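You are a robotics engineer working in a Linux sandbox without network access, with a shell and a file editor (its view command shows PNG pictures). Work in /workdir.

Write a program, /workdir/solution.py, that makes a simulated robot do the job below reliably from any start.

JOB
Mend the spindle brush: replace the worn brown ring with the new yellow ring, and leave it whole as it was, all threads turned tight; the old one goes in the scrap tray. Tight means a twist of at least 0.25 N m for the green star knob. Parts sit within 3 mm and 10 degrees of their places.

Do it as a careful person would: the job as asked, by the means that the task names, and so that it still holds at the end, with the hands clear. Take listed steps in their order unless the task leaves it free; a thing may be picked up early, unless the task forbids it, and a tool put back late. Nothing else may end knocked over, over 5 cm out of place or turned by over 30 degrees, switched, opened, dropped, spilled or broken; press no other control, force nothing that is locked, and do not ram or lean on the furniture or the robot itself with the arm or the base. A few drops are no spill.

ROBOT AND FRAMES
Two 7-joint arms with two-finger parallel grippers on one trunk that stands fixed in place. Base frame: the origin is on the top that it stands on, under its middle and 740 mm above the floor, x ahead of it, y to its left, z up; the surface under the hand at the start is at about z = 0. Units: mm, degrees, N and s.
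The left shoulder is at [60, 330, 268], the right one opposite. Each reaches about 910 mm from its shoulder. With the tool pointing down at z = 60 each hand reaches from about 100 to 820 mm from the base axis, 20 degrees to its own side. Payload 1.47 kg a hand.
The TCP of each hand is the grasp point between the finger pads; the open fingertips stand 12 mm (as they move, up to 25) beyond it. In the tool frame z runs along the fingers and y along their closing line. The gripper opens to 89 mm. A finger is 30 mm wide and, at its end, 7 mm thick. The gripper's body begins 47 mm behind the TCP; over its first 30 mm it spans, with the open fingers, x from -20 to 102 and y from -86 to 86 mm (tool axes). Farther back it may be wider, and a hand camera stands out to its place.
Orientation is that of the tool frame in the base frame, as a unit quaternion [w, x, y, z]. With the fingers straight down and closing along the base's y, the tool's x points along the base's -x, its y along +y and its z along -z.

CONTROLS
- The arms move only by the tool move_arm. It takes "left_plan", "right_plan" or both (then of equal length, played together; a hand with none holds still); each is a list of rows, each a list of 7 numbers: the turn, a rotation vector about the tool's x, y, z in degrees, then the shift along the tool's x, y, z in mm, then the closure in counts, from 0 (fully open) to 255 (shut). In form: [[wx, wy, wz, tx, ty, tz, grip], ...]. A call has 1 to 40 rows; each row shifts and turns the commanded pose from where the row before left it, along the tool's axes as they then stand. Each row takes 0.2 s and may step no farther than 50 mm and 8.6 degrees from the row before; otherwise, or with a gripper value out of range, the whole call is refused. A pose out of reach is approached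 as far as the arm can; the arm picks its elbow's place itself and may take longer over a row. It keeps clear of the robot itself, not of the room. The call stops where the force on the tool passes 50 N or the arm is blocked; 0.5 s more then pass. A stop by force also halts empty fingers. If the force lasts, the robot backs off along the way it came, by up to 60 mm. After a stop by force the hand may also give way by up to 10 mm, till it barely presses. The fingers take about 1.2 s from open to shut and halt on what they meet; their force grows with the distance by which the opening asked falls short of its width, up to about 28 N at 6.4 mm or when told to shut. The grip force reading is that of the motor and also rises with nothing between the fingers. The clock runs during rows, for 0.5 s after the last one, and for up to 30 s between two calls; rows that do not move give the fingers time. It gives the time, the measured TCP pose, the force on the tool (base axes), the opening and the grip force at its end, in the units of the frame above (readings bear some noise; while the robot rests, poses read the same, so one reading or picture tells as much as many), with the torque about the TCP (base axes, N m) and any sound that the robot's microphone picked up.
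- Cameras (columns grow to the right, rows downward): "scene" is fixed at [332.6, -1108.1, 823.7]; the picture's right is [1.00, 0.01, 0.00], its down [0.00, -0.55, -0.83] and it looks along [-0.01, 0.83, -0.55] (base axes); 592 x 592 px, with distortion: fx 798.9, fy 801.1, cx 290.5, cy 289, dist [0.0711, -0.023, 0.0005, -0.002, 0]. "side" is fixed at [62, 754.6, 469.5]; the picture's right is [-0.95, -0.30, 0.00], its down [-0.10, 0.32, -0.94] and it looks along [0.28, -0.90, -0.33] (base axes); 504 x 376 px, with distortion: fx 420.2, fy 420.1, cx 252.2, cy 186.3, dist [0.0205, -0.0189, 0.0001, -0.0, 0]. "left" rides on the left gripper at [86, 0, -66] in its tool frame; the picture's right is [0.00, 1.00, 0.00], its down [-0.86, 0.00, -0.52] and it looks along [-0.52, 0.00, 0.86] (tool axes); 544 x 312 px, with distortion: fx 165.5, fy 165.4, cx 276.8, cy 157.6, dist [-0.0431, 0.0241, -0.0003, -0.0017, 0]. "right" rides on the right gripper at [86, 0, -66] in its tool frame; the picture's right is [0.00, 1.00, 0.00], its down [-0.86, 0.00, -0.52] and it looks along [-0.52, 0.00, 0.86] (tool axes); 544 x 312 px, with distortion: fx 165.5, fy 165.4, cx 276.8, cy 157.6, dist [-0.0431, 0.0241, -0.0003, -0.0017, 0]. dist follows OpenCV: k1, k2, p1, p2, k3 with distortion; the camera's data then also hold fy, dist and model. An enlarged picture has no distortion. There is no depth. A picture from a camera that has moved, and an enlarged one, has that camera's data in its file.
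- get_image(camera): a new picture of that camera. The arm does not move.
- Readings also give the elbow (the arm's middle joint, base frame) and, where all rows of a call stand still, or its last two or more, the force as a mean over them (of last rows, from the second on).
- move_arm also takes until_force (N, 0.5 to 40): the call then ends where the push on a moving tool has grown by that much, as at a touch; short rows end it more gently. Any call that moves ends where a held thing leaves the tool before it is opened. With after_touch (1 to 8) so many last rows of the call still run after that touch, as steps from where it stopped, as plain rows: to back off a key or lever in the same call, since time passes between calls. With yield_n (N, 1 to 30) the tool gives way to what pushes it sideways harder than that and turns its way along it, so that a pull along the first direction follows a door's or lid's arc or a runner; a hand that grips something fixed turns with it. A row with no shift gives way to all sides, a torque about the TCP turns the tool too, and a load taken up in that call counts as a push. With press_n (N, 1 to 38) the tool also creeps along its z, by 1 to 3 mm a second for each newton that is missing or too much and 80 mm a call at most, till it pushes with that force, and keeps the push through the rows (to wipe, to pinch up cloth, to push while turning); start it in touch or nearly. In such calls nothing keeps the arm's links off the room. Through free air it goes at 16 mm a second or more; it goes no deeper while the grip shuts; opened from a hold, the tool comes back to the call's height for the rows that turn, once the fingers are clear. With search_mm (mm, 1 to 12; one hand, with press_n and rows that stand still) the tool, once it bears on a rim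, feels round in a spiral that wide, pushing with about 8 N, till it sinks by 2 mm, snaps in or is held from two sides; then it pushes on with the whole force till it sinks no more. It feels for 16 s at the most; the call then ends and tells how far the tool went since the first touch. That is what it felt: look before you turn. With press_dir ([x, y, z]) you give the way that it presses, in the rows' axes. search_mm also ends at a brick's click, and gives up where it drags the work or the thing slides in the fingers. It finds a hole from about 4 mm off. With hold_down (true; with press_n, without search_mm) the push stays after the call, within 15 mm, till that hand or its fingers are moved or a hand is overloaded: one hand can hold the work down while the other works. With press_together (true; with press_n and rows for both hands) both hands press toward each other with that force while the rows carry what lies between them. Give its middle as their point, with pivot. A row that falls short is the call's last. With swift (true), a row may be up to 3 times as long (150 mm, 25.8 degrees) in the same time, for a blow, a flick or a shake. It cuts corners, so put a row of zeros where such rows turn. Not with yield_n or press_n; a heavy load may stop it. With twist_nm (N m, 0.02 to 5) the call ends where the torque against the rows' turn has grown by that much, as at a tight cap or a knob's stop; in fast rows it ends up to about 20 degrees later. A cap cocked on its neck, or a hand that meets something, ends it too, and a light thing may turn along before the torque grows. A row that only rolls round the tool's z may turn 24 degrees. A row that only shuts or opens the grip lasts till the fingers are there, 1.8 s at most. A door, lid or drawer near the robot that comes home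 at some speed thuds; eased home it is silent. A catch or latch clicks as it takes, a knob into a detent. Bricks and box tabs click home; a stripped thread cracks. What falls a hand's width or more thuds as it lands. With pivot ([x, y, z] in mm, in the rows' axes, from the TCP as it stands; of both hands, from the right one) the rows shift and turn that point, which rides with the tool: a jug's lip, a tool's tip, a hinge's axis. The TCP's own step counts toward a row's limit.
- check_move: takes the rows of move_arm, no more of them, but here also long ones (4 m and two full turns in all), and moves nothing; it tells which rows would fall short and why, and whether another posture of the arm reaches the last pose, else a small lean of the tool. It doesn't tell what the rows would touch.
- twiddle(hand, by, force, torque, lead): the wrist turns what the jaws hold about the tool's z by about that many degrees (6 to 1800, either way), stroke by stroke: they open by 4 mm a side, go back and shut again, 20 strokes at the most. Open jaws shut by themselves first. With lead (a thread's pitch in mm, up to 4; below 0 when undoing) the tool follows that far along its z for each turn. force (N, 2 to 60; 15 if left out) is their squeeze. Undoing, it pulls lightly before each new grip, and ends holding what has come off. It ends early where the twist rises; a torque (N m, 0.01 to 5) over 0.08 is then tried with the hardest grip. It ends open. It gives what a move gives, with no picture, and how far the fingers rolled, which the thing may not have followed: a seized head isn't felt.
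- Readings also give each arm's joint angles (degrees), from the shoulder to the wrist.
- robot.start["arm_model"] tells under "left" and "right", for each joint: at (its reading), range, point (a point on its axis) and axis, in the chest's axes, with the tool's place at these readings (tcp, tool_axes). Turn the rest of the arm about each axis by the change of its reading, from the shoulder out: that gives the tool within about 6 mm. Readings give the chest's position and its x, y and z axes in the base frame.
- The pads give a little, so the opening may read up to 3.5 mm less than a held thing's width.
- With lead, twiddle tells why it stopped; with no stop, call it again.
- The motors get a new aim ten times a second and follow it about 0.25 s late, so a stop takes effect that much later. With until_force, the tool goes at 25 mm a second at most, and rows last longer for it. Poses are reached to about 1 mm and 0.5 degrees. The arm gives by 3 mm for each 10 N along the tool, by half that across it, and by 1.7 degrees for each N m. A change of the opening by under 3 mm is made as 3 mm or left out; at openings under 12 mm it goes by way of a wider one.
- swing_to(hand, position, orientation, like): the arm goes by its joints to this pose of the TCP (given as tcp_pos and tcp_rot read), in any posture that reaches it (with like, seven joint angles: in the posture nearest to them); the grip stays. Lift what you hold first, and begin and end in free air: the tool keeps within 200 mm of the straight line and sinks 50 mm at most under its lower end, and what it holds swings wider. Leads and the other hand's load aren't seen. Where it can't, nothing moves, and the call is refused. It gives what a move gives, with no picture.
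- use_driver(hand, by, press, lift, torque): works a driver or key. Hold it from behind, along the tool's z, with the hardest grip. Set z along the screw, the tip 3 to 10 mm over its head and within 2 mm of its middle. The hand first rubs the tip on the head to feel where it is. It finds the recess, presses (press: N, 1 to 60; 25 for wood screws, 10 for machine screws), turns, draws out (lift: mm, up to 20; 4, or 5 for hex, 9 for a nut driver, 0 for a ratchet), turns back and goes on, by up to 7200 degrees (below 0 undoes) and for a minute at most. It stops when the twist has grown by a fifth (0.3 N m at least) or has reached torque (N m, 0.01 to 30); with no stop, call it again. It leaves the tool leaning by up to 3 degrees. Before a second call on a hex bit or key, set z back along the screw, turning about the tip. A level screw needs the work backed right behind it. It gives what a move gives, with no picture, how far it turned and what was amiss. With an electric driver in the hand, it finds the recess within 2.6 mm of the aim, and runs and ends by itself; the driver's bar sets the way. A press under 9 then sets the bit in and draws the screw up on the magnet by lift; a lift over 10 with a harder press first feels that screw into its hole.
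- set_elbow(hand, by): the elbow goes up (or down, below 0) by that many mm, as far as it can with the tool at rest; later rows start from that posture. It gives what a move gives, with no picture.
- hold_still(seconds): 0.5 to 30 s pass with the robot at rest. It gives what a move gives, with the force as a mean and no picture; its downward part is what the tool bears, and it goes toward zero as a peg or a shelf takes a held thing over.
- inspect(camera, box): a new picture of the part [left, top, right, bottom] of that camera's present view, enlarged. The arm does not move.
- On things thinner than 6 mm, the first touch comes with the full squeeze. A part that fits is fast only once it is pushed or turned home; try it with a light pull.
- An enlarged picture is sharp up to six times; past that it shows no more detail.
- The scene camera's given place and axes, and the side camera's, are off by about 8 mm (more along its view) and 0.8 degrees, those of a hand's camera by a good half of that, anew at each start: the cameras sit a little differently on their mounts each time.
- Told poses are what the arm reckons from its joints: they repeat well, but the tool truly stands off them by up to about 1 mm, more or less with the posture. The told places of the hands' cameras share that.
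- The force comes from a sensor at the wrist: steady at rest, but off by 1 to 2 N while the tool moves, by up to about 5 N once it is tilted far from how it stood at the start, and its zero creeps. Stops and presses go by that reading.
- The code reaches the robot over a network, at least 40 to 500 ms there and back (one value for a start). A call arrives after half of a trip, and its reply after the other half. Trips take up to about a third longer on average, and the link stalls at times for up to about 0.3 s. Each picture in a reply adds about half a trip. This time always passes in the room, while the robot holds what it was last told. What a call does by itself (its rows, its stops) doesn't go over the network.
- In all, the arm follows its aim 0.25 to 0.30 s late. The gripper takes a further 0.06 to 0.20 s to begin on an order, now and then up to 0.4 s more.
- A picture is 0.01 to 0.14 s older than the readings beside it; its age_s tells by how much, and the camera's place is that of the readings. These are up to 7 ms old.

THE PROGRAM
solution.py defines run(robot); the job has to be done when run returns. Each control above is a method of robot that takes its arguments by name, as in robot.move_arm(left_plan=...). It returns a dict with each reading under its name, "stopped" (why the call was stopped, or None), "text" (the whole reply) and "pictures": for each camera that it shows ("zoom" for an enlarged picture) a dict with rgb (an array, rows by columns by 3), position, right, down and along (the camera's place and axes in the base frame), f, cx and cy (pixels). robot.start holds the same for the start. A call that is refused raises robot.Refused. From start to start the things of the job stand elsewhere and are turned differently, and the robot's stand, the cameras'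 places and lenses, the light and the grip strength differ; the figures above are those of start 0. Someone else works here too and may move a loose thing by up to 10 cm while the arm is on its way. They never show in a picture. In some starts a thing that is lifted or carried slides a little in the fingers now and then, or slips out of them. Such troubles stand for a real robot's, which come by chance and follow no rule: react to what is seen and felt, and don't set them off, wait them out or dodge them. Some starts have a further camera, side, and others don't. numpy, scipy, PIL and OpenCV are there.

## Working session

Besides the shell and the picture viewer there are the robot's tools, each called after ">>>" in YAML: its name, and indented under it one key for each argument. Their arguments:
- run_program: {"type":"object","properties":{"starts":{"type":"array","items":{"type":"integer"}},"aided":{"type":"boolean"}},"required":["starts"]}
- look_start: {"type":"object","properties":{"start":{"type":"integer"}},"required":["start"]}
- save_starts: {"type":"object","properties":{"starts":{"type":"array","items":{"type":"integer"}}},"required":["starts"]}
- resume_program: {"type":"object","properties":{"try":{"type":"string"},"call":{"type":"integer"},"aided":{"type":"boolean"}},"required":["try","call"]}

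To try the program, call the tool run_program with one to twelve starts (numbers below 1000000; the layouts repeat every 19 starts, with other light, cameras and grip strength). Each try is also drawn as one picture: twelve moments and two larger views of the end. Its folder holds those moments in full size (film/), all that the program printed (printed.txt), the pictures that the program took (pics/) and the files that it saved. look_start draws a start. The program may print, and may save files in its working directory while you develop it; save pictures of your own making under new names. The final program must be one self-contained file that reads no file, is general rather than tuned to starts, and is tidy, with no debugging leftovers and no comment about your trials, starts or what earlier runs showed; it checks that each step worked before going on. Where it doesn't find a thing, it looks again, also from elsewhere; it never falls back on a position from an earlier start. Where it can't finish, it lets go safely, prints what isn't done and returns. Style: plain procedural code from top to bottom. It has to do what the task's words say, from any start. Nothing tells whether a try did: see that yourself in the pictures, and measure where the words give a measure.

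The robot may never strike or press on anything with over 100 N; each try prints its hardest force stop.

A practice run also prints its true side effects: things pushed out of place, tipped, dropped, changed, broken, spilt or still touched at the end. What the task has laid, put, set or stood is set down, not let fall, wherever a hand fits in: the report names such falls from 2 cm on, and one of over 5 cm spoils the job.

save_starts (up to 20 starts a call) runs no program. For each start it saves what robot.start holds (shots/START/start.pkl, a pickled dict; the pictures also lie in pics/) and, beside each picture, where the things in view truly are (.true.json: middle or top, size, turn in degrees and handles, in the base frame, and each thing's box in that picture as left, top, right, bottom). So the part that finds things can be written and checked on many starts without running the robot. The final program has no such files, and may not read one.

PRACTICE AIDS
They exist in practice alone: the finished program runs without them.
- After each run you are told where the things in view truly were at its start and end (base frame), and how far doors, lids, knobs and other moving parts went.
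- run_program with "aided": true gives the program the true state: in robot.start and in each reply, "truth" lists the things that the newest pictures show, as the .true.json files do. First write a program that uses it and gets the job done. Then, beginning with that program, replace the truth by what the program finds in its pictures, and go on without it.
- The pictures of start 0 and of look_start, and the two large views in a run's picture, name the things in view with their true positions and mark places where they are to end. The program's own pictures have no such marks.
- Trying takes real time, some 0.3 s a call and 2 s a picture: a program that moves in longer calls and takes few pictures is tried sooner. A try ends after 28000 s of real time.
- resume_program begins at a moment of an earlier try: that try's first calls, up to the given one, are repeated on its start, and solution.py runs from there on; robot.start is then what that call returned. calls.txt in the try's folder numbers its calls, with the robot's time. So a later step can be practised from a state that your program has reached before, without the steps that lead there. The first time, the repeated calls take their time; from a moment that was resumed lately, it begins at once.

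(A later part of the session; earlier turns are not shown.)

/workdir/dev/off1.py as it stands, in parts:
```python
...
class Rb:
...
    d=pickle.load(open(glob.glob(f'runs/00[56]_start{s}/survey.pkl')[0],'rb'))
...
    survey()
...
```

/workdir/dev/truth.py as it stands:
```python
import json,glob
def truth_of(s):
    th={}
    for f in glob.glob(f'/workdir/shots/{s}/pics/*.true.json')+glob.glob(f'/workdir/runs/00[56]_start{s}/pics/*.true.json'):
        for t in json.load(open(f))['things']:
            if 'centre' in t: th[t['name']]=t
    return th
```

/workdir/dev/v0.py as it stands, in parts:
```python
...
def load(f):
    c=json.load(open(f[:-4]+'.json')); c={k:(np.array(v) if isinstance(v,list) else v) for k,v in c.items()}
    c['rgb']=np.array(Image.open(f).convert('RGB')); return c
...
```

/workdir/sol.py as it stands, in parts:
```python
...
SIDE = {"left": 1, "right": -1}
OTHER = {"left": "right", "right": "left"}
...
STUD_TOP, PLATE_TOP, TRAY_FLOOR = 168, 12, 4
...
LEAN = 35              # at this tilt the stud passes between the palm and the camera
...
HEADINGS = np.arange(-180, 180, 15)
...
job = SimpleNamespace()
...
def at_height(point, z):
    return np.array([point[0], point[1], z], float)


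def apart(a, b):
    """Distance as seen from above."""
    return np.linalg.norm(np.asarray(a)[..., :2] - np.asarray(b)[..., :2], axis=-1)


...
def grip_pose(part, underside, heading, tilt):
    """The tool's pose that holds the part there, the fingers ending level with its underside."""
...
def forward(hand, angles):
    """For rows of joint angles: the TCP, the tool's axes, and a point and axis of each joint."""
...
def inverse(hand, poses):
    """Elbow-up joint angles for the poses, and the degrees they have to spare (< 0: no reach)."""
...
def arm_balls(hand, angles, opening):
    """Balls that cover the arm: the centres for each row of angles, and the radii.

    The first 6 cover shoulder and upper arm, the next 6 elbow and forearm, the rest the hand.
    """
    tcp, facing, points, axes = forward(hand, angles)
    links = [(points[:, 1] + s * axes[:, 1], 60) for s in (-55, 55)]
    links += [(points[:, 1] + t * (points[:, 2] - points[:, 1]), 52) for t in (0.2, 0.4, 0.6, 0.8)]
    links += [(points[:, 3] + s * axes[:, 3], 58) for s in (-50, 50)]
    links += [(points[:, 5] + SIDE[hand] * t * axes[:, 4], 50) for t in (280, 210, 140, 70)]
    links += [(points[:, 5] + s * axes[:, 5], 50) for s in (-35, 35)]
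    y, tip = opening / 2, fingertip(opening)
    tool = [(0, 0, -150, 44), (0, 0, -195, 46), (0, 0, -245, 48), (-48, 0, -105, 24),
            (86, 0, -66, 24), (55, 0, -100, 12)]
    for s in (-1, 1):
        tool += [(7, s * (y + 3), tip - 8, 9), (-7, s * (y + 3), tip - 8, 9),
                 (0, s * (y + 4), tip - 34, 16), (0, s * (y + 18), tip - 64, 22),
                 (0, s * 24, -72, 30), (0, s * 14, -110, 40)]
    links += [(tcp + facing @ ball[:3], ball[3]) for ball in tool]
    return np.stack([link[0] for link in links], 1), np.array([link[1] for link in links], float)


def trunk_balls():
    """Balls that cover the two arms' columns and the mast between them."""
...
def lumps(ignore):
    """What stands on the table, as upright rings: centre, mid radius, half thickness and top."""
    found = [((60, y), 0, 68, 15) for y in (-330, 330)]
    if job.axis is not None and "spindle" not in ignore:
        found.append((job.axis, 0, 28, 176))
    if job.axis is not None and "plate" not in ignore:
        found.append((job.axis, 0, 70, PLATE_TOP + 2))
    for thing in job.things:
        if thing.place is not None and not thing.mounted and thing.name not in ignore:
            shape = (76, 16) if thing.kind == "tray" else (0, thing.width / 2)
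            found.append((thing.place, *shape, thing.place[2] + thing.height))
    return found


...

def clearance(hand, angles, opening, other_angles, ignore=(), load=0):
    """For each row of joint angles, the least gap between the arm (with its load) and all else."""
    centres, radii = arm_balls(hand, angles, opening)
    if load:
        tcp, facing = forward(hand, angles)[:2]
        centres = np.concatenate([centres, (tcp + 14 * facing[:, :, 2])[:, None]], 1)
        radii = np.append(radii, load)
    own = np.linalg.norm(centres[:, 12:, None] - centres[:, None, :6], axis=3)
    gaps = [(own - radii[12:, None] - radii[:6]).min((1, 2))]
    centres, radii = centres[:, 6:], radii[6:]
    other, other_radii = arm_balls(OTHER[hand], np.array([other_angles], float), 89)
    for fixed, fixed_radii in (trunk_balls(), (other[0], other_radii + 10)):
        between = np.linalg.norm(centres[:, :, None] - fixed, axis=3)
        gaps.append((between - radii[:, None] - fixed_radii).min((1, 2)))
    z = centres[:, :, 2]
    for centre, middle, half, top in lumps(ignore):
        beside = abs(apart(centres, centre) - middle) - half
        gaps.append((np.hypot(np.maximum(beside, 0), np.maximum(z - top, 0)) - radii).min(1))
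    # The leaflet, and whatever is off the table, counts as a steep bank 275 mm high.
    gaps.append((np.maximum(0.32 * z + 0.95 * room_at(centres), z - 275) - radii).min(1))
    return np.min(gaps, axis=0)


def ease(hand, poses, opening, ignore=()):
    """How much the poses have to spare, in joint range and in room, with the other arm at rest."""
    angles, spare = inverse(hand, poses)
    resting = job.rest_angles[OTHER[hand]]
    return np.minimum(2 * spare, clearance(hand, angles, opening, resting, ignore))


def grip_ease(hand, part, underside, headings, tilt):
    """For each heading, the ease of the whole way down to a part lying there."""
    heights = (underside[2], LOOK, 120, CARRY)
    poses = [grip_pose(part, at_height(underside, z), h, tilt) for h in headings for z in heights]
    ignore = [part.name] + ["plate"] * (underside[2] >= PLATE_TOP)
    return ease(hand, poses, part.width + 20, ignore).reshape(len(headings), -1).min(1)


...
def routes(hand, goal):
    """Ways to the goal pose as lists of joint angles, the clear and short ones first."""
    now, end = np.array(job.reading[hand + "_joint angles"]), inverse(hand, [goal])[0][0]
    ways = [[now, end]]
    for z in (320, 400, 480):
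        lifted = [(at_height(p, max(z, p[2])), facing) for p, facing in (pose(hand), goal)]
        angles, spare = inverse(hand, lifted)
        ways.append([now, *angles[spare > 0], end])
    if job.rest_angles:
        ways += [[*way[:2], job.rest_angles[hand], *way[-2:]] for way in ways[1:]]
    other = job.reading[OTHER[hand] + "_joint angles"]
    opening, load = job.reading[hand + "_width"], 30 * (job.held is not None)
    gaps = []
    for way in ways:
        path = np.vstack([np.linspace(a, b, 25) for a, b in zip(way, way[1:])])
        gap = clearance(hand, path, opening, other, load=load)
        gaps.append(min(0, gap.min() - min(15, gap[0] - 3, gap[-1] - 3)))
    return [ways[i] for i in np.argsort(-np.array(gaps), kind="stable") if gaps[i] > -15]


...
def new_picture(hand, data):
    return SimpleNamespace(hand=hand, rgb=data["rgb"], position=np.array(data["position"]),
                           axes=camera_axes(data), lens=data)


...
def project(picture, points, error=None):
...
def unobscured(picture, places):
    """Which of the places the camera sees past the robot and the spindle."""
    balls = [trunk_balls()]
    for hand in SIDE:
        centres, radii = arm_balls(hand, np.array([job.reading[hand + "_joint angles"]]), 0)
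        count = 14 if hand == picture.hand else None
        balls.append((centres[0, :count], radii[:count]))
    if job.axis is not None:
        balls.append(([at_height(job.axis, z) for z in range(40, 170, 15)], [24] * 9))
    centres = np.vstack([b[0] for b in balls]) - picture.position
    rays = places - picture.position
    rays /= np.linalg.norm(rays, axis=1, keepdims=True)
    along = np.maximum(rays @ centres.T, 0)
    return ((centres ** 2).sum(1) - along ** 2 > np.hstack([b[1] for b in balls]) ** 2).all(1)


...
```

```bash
        look_for(part, job.hand)


def put_on(part):
    for attempt in range(8):
        fetch_for_mounting(part)
        if slide_on(attempt):
            return
        give_up_grip(part)
    raise RuntimeError(f"the {part.name} does not go onto the spindle")


def start_knob():
    """Set the held knob on the stud and turn it till its thread holds."""
    hand, knob, heading = job.hand, job.knob, job.first_heading + job.stroke
    if not carry(at_height(job.knob_axis, CARRY), heading) or not check_seat_in_hand(heading):
        return False
    move(hand, *carry_pose(at_height(job.knob_axis, STUD_TOP + 8), heading))
    position, facing = carry_pose(at_height(job.knob_axis, knob.seat), heading)
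    if lower(hand, position, facing, 4, step=1.5) > 11:
        return False
    for _ in range(1 + 540 // job.stroke):
        if not holds(hand, knob):
            return False
        position = at_height(position, pose(hand)[0][2])
        move(hand, position - [0, 0, 1.5], facing)
        roll(hand, job.stroke, step=15)
        if not knob_is_free(hand):
            return holds(hand, knob)
        roll(hand, -job.stroke)
        lower(hand, position - [0, 0, 4], facing, 4, step=1.5)
    return False


def tighten_knob():
    """Run the knob down stroke by stroke and turn it tight."""
    hand, heading = job.hand, job.first_heading + job.stroke
    position, facing = grip_pose(job.knob, at_height(job.knob_axis, job.knob.seat), heading, 0)
    job.held = None
    turned = job.stroke
    while turned < 12 * 360:
        set_opening(hand, 58)
        roll(hand, wrap(heading_of(hand) - heading + job.stroke / 2) - job.stroke / 2)
        move(hand, position + [0, 0, max(0, 7 - PITCH * turned / 360)], facing)
        set_opening(hand, 0)
        if not holds(hand, job.knob):
            raise RuntimeError("the knob is not between the fingers")
        slack = job.reading[hand + "_moment"][2]
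        if turned + job.stroke < 5 * 360:
            free = roll(hand, job.stroke, twist_nm=0.2)
        else:
            free = all(roll(hand, job.stroke / 2, step=5, twist_nm=0.2) for _ in range(2))
        turned += job.stroke
        if not free:
            break
    for _ in range(40):
        print(job.reading[hand + "_moment"], heading_of(hand), turned)
        if job.reading[hand + "_moment"][2] - slack > TIGHT:
            set_opening(hand, 70)
            rise(hand)
            return
        roll(hand, 2)
    raise RuntimeError("the knob does not get tight")


def screw_on_knob():
    for _ in range(6):
        fetch_for_mounting(job.knob)
        if start_knob():
            tighten_knob()
            return
        give_up_grip(job.knob)
    raise RuntimeError("the knob's thread does not take")


def new_thing(name, kind, seat=None):
    return SimpleNamespace(name=name, kind=kind, seat=seat, width=SIZES[kind][0],
                           height=SIZES[kind][1], place=None, yaw=None, mounted=False)


def begin(robot):
    """Set up what is known before the first look."""
    vars(job).update(robot=robot, reading=robot.start, axis=None, shaft_yaw=0, shaft_views={},
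                     held=None, rest_poses={}, rest_angles={}, table_colour={}, bad_places=[],
                     calibrated=[], room=np.zeros(GRID.shape[:2]) - 100, mount={},
                     closure=dict.fromkeys(SIDE, 0), resting=dict.fromkeys(SIDE, False),
                     mount_error={hand: np.zeros(6) for hand in SIDE})
    job.aim = {hand: pose(hand) for hand in SIDE}
    for hand, (position, facing) in job.aim.items():
        camera = robot.start["pictures"][hand]
        job.mount[hand] = (facing.T @ (camera["position"] - position), facing.T @ camera_axes(camera))
    job.stack = [new_thing(*entry) for entry in STACK]
    job.knob, job.brown = job.stack[0], job.stack[-1]
    job.yellow = new_thing("yellow ring", "yellow", job.brown.seat)
    job.tray = new_thing("scrap tray", "tray")
    job.things = [*job.stack, job.yellow, job.tray]


def run(robot):
    begin(robot)
    try:
        survey()
        choose_stance()
        calibrate(OTHER[job.hand])
        calibrate(job.hand)
        for part in job.stack:
            part.place, part.mounted = at_height(job.axis, part.seat), True
        unscrew_knob()
        for part in job.stack[:-1]:
            take_off(part)
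        scrap(job.brown)
        for part in [job.yellow, *job.stack[-2:0:-1]]:
            put_on(part)
        screw_on_knob()
        rest(job.hand)
        print("The brush is mended and the worn ring is in the scrap tray.")
    except (RuntimeError, robot.Refused) as trouble:
        print(f"Not finished: {trouble}.")
E
cat > dev/off1.py <<'E'
# offline: survey + stance on saved pictures
import sys,pickle,glob,time; sys.path.insert(0,'/workdir')
import sol; from sol import *
exec(open('dev/truth.py').read())
from PIL import Image
class Rb:
    class Refused(Exception): pass
def setup(s):
    rb=Rb(); rb.start=pickle.load(open(f'shots/{s}/start.pkl','rb')); begin(rb); job.reading=dict(rb.start)
    d=pickle.load(open(glob.glob(f'runs/00[56]_start{s}/survey.pkl')[0],'rb'))
    def trav(h,goal):
        job.reading[h+'_joint angles']=list(inverse(h,[(np.array([300,SIDE[h]*210,450.]),attitude(-170*SIDE[h],31))])[0][0])
    sol.travel=trav; sol.set_opening=lambda *a:None; sol.wide_picture=lambda h:new_picture(h,d[h]); sol.rise=lambda *a:None
    survey()
if __name__=='__main__':
  np.set_printoptions(precision=0,suppress=True,linewidth=200); ims=[]
  for s in map(int,sys.argv[1:]) if sys.argv[1:] else range(19):
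    t=time.time(); T=truth_of(s); setup(s)
    e=[job.axis[:2]-T['green star knob']['centre'][:2],job.yellow.place[:2]-T['yellow ring']['centre'][:2],job.tray.place[:2]]
    choose_stance(); h=job.hand
    g=[choose_grip(job.yellow,job.yellow.place,[(x,HEADINGS,35)]) for x in SIDE]; tr=[choose_grip(job.brown,at_height(job.tray.place,4),[(x,HEADINGS,35)]) for x in SIDE]
    print(s,job.axis[:2],*e,h,job.heading,job.first_heading,job.stroke,roll_range(OTHER[h])[1],'Y',[x and int(x[1]) for x in g],'T',[x and int(x[1]) for x in tr],round(time.time()-t,1),flush=True)
    im=np.zeros(job.room.shape+(3,),'uint8'); im[...,2]=job.bare*200; im[...,0]=(job.room<0)*200
    ims.append(im[::-1,::-1])
  ims+=[0*ims[0]]*(-len(ims)%7)
  Image.fromarray(np.vstack([np.hstack(ims[i:i+7]) for i in range(0,len(ims),7)])).save('/tmp/a.png')
E
python3 dev/off1.py
```

```text
Traceback (most recent call last):
  File "/workdir/dev/off1.py", line 20, in <module>
    choose_stance(); h=job.hand
    ~~~~~~~~~~~~~^^
  File "/workdir/sol.py", line 646, in choose_stance
    to_tray = grip_ease(hand, job.brown, job.tray.place, HEADINGS, LEAN).max() > 3
              ~~~~~~~~~^^^^^^^^^^^^^^^^^^^^^^^^^^^^^^^^^^^^^^^^^^^^^^^^^
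  File "/workdir/sol.py", line 224, in grip_ease
    ignore = [part.name] + ["plate"] * (underside[2] >= PLATE_TOP)
                           ~~~~~~~~~~^~~~~~~~~~~~~~~~~~~~~~~~~~~~~
TypeError: can't multiply sequence by non-int of type 'numpy.bool'
```

```bash
cd /workdir; python3 - <<'E'
s=open('sol.py').read()
s=s.replace('''    ignore = [part.name] + ["plate"] * (underside[2] >= PLATE_TOP)
''','''    ignore = [part.name, "plate"] if underside[2] >= PLATE_TOP else [part.name]
''')
s=s.replace('''        to_tray = grip_ease(hand, job.brown, job.tray.place, HEADINGS, LEAN).max() > 3''','''        to_tray = grip_ease(hand, job.brown, job.tray.place + [0, 0, TRAY_FLOOR], HEADINGS, LEAN).max() > 2''')
open('sol.py','w').write(s)
E
python3 dev/off1.py
```

```text
0 [ 225. -118.] [2. 2.] [1. 0.] [250. 174.] left -165 135 315 315 Y [None, None] T [-180, -180] 2.1
1 [ 222. -124.] [-1. -4.] [-1. -6.] [253. 160.] left -180 135 315 315 Y [-120, -90] T [-180, -180] 1.8
2 [ 222. -127.] [-1. -7.] [ -3. -12.] [250. 154.] left -150 135 315 315 Y [None, None] T [-165, -165] 1.9
3 [222. 131.] [-1.  1.] [2. 6.] [253. 412.] left 60 150 315 315 Y [-180, -180] T [165, 120] 2.0
4 [177. 131.] [4. 1.] [1. 4.] [200. 416.] left -165 150 315 165 Y [150, 135] T [-180, 135] 2.0
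5 [225. 182.] [2. 2.] [0. 4.] [253. 468.] left -150 165 315 195 Y [150, 150] T [-180, None] 1.9
6 [222. 176.] [-1. -4.] [-1. -6.] [246. 462.] left -150 165 315 195 Y [-180, -180] T [-180, None] 1.7
7 [213. 182.] [-1.  0.] [4. 2.] [435. 360.] left 75 165 315 180 Y [105, None] T [165, 105] 1.5
8 [ 222. -124.] [-1. -4.] [-4. -6.] [242. 160.] left -150 135 315 315 Y [-180, 135] T [-180, -180] 1.6
9 [171. 230.] [-2.  0.] [ 4. -2.] [204. 514.] left -165 -165 255 -15 Y [-165, -165] T [-180, None] 1.9
10 [222.  29.] [-1. -1.] [ 1. -4.] [242. 308.] left -150 135 315 315 Y [-180, -180] T [-150, 165] 1.3
11 [219.  71.] [-4. -9.] [-4. -8.] [250. 364.] right 150 -90 315 315 Y [None, -180] T [150, 135] 1.2
12 [225.  74.] [ 2. -6.] [ -1. -10.] [253. 356.] left 45 150 315 315 Y [-105, -105] T [150, 135] 1.4
13 [285. 251.] [ 0. -1.] [11. -1.] [519. 416.] left 90 -180 315 315 Y [-180, -180] T [165, None] 1.3
14 [228. 179.] [ 5. -1.] [12. -2.] [256. 462.] left -150 165 315 195 Y [30, 45] T [-180, None] 1.4
15 [174. 173.] [ 1. -7.] [ 2. -8.] [204. 458.] left 60 150 315 45 Y [150, 135] T [-180, None] 1.5
16 [222.  77.] [-1. -3.] [-2. -5.] [246. 367.] left 45 150 315 315 Y [-135, 150] T [150, 135] 1.7
17 [225.  29.] [ 2. -1.] [-2. -2.] [250. 318.] left -150 135 315 315 Y [150, 150] T [-150, 150] 1.3
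18 [222. 128.] [-1. -2.] [-2. -4.] [246. 412.] left 60 150 315 315 Y [-180, -180] T [165, 120] 1.2
```

View /tmp/a.png

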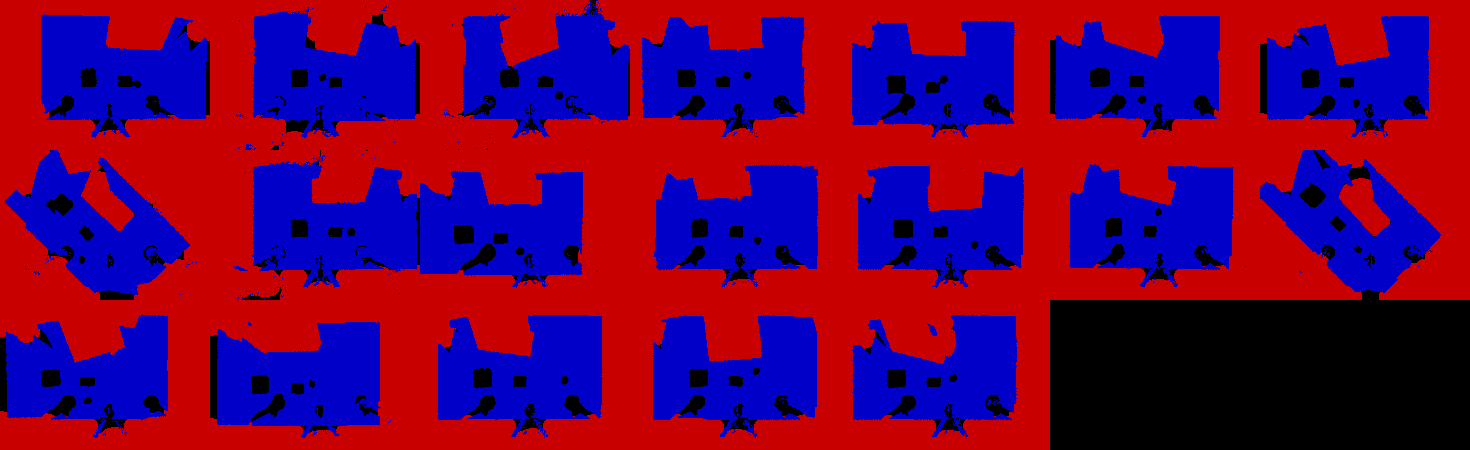

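```bash
cd /workdir; cat > /tmp/s.py <<'E'
exec(open('dev/off1.py').read().split("if __name__")[0])
import inspect
src=inspect.getsource(sol.clearance).replace('def clearance','def cl2').replace('np.min(gaps, axis=0)','np.array(gaps)'); exec(src,vars(sol))
np.set_printoptions(precision=0,suppress=True,linewidth=200)
for s in (0,2,11):
    setup(s); print(s,job.rest_poses['left'][0],job.rest_poses['right'][0])
    for h in SIDE:
      for tilt in (35,15,0):
        out=[]
        for hd in HEADINGS[::2]:
            q,sp=inverse(h,[grip_pose(job.yellow,at_height(job.yellow.place,z),hd,tilt) for z in (0,45,120,215)])
            g=sol.cl2(h,q,75,job.rest_angles[OTHER[h]],['yellow ring']); g=np.vstack([2*sp,g])
            i=np.unravel_index(g.argmin(),g.shape); out.append('%d:%s%d=%d'%(hd,['J','own','trunk','oth','b','b','spin','plate','tray','bank'][i[0]],i[1],g.min()))
        print(h[0],tilt,*out)
E
python3 /tmp/s.py
```

```text
0 [340. 330. 450.] [ 258. -528.  450.]
l 35 -180:plate0=-7 -150:spin1=-8 -120:spin0=-41 -90:spin0=-44 -60:spin0=-12 -30:oth3=-25 0:oth2=-37 30:oth1=-96 60:oth0=-96 90:J2=-200 120:J2=-200 150:plate0=-7
l 15 -180:plate0=-8 -150:oth2=-21 -120:spin1=-15 -90:spin0=-18 -60:oth3=-13 -30:oth3=-17 0:oth0=-32 30:oth0=-53 60:oth0=-43 90:oth0=-25 120:oth3=-18 150:plate0=-8
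l 0 -180:oth3=-9 -150:oth3=-38 -120:oth3=-24 -90:oth3=-1 -60:oth3=-17 -30:oth3=-10 0:plate0=-9 30:oth2=-11 60:spin1=-21 90:spin0=-24 120:oth3=-17 150:oth3=-10
r 35 -180:plate0=-7 -150:spin0=-8 -120:spin0=-41 -90:spin0=-44 -60:spin0=-12 -30:J0=-437 0:J2=-419 30:J0=-370 60:J2=-406 90:J2=-431 120:plate0=0 150:plate0=-7
r 15 -180:plate0=-8 -150:plate0=-6 -120:spin0=-15 -90:spin0=-18 -60:J1=-439 -30:J1=-426 0:J2=-433 30:J2=-427 60:J2=-428 90:J2=-437 120:J1=-432 150:plate0=-8
r 0 -180:J1=-430 -150:J1=-430 -120:J1=-430 -90:J1=-430 -60:J1=-430 -30:J1=-430 0:J1=-430 30:J1=-430 60:J1=-430 90:J1=-430 120:J1=-430 150:J1=-430
2 [340. 330. 450.] [ 258. -528.  450.]
l 35 -180:oth3=-55 -150:oth2=-48 -120:oth2=-60 -90:J0=-62 -60:oth2=-51 -30:oth3=-52 0:oth3=-85 30:oth3=-91 60:J3=-200 90:J1=-200 120:J3=-200 150:oth3=-73
l 15 -180:oth3=-62 -150:oth3=-43 -120:oth2=-51 -90:oth2=-53 -60:oth2=-40 -30:oth3=-59 0:oth3=-74 30:oth2=-77 60:oth0=-97 90:oth0=-101 120:oth2=-79 150:oth3=-73
l 0 -180:oth3=-71 -150:oth0=-62 -120:oth0=-62 -90:oth0=-62 -60:oth0=-62 -30:oth3=-68 0:oth3=-71 30:oth0=-62 60:oth2=-66 90:oth2=-69 120:oth0=-62 150:oth3=-68
r 35 -180:own2=-19 -150:spin0=-17 -120:spin0=-17 -90:own2=-7 -60:own2=-18 -30:J1=-434 0:J2=-436 30:J2=-429 60:J2=-435 90:J2=-430 120:J2=-435 150:J1=-432
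r 15 -180:J1=-421 -150:J1=-427 -120:J1=-430 -90:J1=-428 -60:J1=-422 -30:J2=-438 0:J2=-432 30:J2=-427 60:J2=-424 90:J2=-427 120:J2=-431 150:J2=-438
r 0 -180:J2=-434 -150:J2=-434 -120:J2=-434 -90:J2=-434 -60:J2=-434 -30:J2=-434 0:J2=-434 30:J2=-434 60:J2=-434 90:J2=-434 120:J2=-434 150:J2=-434
11 [302. 470. 450.] [ 340. -330.  450.]
l 35 -180:oth3=-10 -150:oth2=-22 -120:oth2=-25 -90:J0=-70 -60:oth3=-16 -30:oth3=-46 0:oth3=-54 30:oth2=-76 60:oth2=-100 90:oth0=-100 120:oth3=-55 150:oth3=-32
l 15 -180:oth3=-15 -150:oth2=-37 -120:oth2=-45 -90:oth2=-24 -60:oth3=-29 -30:oth3=-48 0:oth0=-41 30:oth0=-73 60:oth0=-83 90:oth0=-58 120:oth3=-47 150:oth3=-41
l 0 -180:oth3=-28 -150:oth3=-42 -120:oth3=-55 -90:oth3=-25 -60:oth3=-39 -30:oth3=-47 0:oth3=-28 30:oth2=-35 60:oth2=-41 90:oth2=-26 120:oth3=-39 150:oth3=-47
r 35 -180:J0=18 -150:J0=7 -120:J0=-7 -90:J0=1 -60:J0=15 -30:J0=7 0:J2=-439 30:J2=-422 60:J2=-439 90:J2=-425 120:J2=-431 150:J1=-437
r 15 -180:J1=-432 -150:J1=-439 -120:J0=-438 -90:J0=-437 -60:J1=-435 -30:J1=-425 0:J2=-436 30:J2=-427 60:J2=-422 90:J2=-425 120:J2=-432 150:J1=-419
r 0 -180:J2=-439 -150:J2=-439 -120:J2=-439 -90:J2=-439 -60:J2=-439 -30:J2=-439 0:J2=-439 30:J2=-439 60:J2=-439 90:J2=-439 120:J2=-439 150:J2=-439
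```

```bash
cd /workdir; cat > dev/t3.py <<'E'
exec(open('dev/off1.py').read().split("if __name__")[0])
o=[]
for s in map(int,sys.argv[1:]):
    rb=Rb(); rb.start=d=pickle.load(open(f'shots/{s}/start.pkl','rb')); begin(rb)
    c=new_picture('left',d['pictures']['scene']); im=cv2.resize(np.clip(c.rgb*1.4,0,255).astype('uint8'),(592,592)).copy()
    def circ(P,r,col):
        u,v=project(c,P); z=(P-c.position)@c.axes[:,2]
        if z>50: cv2.circle(im,(int(u),int(v)),int(r*c.lens['f']/z),col,1)
    for h in SIDE:
        C,R=arm_balls(h,np.array([d[h+'_joint angles']]),89)
        for i,(P,r) in enumerate(zip(C[0],R)): circ(P,r,(0,255,0) if i in (1,7,13) else (255,255,0) if i in (0,6,12) else (255,0,0))
    for P,r in zip(*trunk_balls()): circ(P,r,(0,200,255))
    o.append(im)
Image.fromarray(np.vstack([np.hstack(o[:3]),np.hstack(o[3:])])).save('/tmp/a.png')
E
python3 dev/t3.py 0 5 11 17 8 14
```

```text
(no output)
```

View /tmp/a.png

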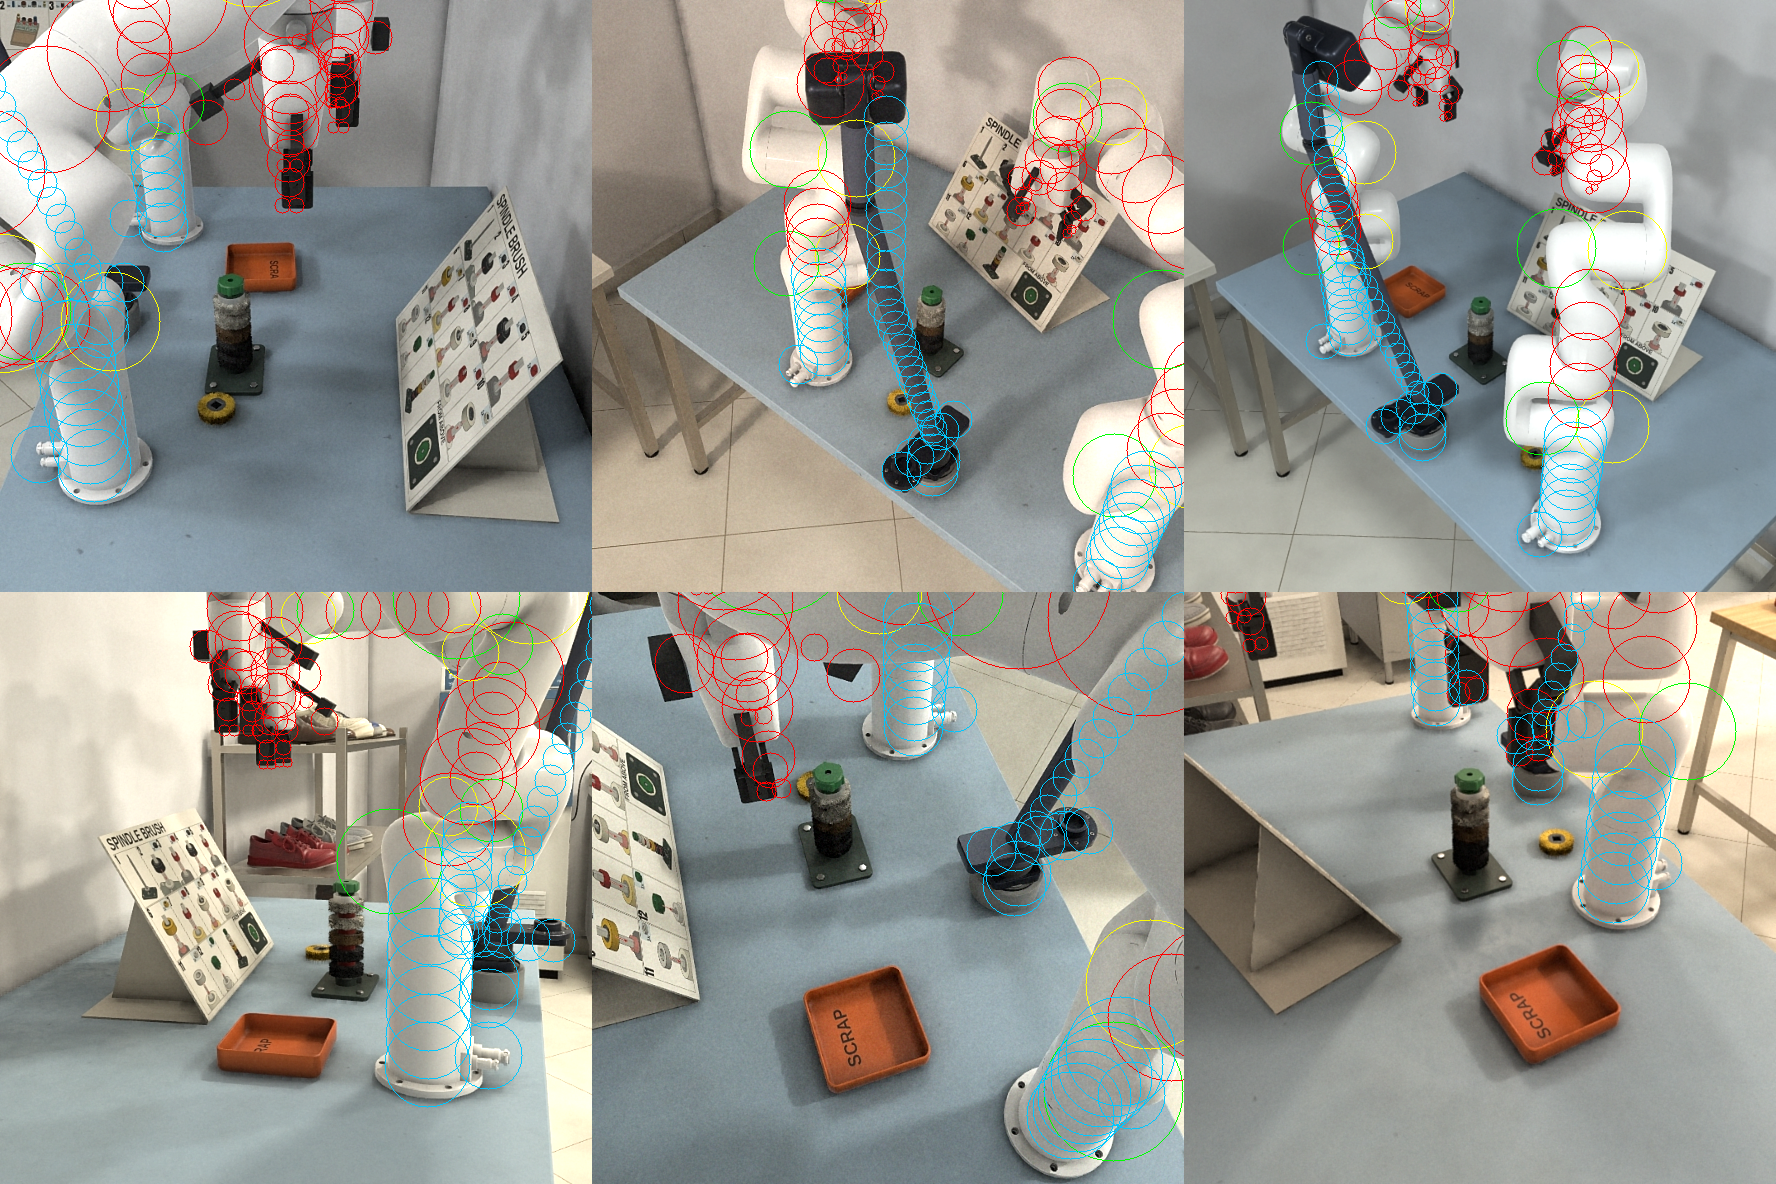

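```bash
cd /workdir; python3 - <<'E'
s=open('sol.py').read()
a=s.index("    The first 6 cover shoulder"); b=s.index("    y, tip = opening / 2")
s=s[:a]+'''    The first 7 cover shoulder and upper arm, the next 7 elbow and forearm, the rest the hand.
    """
    tcp, facing, points, axes = forward(hand, angles)
    shoulder, elbow, wrist = points[:, 1], points[:, 3], points[:, 5]
    upper, fore = (points[:, 2] - shoulder) / 293, SIDE[hand] * axes[:, 4]
    inward, outward = -SIDE[hand] * axes[:, 1], SIDE[hand] * axes[:, 3]
    links = [(shoulder + up * upper + out * inward, 52)
             for up, out in ((0, 0), (0, 65), (70, 65), (110, 10), (160, 0), (210, 0), (255, 0))]
    links += [(elbow + out * outward, 52) for out in (0, 65)]
    links += [(wrist + back * fore + out * outward, 48)
              for back, out in ((290, 60), (235, 20), (180, 0), (120, 0), (60, 0))]
    links += [(wrist + out * axes[:, 5], 48) for out in (-30, 30)]
'''+s[b:]
a=s.index("    own = np.linalg.norm(centres[:, 12:"); b=s.index("    # The leaflet, and whatever")
s=s[:a]+'''    own = np.linalg.norm(centres[:, 14:, None] - centres[:, None, :7], axis=3)
    gaps = [(own - radii[14:, None] - radii[:7]).min((1, 2))]
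    centres, radii = centres[:, 7:], radii[7:]
    other, other_radii = arm_balls(OTHER[hand], np.array([other_angles], float), 89)
    for fixed, fixed_radii in (trunk_balls(), (other[0], other_radii)):
        between = np.linalg.norm(centres[:, :, None] - fixed, axis=3)
        gaps.append((between - radii[:, None] - fixed_radii).min((1, 2)))
    # The robot keeps clear of itself, so a slight overlap of the balls is still worth a try.
    gaps = [np.maximum(gap - 5, 5 + 0.2 * gap) for gap in gaps]
    z = centres[:, :, 2]
    for centre, middle, half, top in lumps(ignore):
        beside = abs(apart(centres, centre) - middle) - half
        gaps.append((np.hypot(np.maximum(beside, 0), np.maximum(z - top, 0)) - radii).min(1))
'''+s[b:]
s=s.replace("found.append((job.axis, 0, 70, PLATE_TOP + 2))","found.append((job.axis, 0, 62, PLATE_TOP))")
s=s.replace("count = 14 if hand == picture.hand else None","count = 16 if hand == picture.hand else None")
open('sol.py','w').write(s)
E
cat > dev/cover.py <<'E'
exec(open('dev/off1.py').read().split("if __name__")[0])
o=[]
for s in map(int,sys.argv[1:]):
    setup(s); y0=job.yellow.place
    xs=np.arange(-60,460,25); ys=np.arange(-460,620,25); im=np.zeros((len(xs),len(ys),3),'uint8')
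    for i,x in enumerate(xs):
        for k,h in enumerate(SIDE):
          for tilt in (35,0):
            poses=[grip_pose(job.yellow,np.array([x,y,z]),hd,tilt) for y in ys for hd in HEADINGS[::2] for z in (0,60,130,215)]
            e=ease(h,poses,75,['yellow ring']).reshape(len(ys),12,4).min(2).max(1)
            im[i,:,k]=np.maximum(im[i,:,k],np.where(e>7,255,np.where(e>2,130,0)))
    im=cv2.resize(im[::-1,::-1],None,fx=12,fy=12,interpolation=0)
    px=lambda p:(int((ys[-1]-p[1])/25*12+6),int((xs[-1]-p[0])/25*12+6))
    for p,r in ((job.axis,62),(y0,27),(job.tray.place,65),((60,330),63),((60,-330),63),((0,0),48)): cv2.circle(im,px(p),int(r*12/25),(80,160,255),2)
    o.append(im)
Image.fromarray(np.vstack([np.hstack(o[:len(o)//2]),np.hstack(o[len(o)//2:])])).save('/tmp/a.png')
E
time python3 dev/cover.py 0 2 7 9 11 14
```

```text
real	8m5.244s
user	7m15.962s
sys	0m48.805s
```

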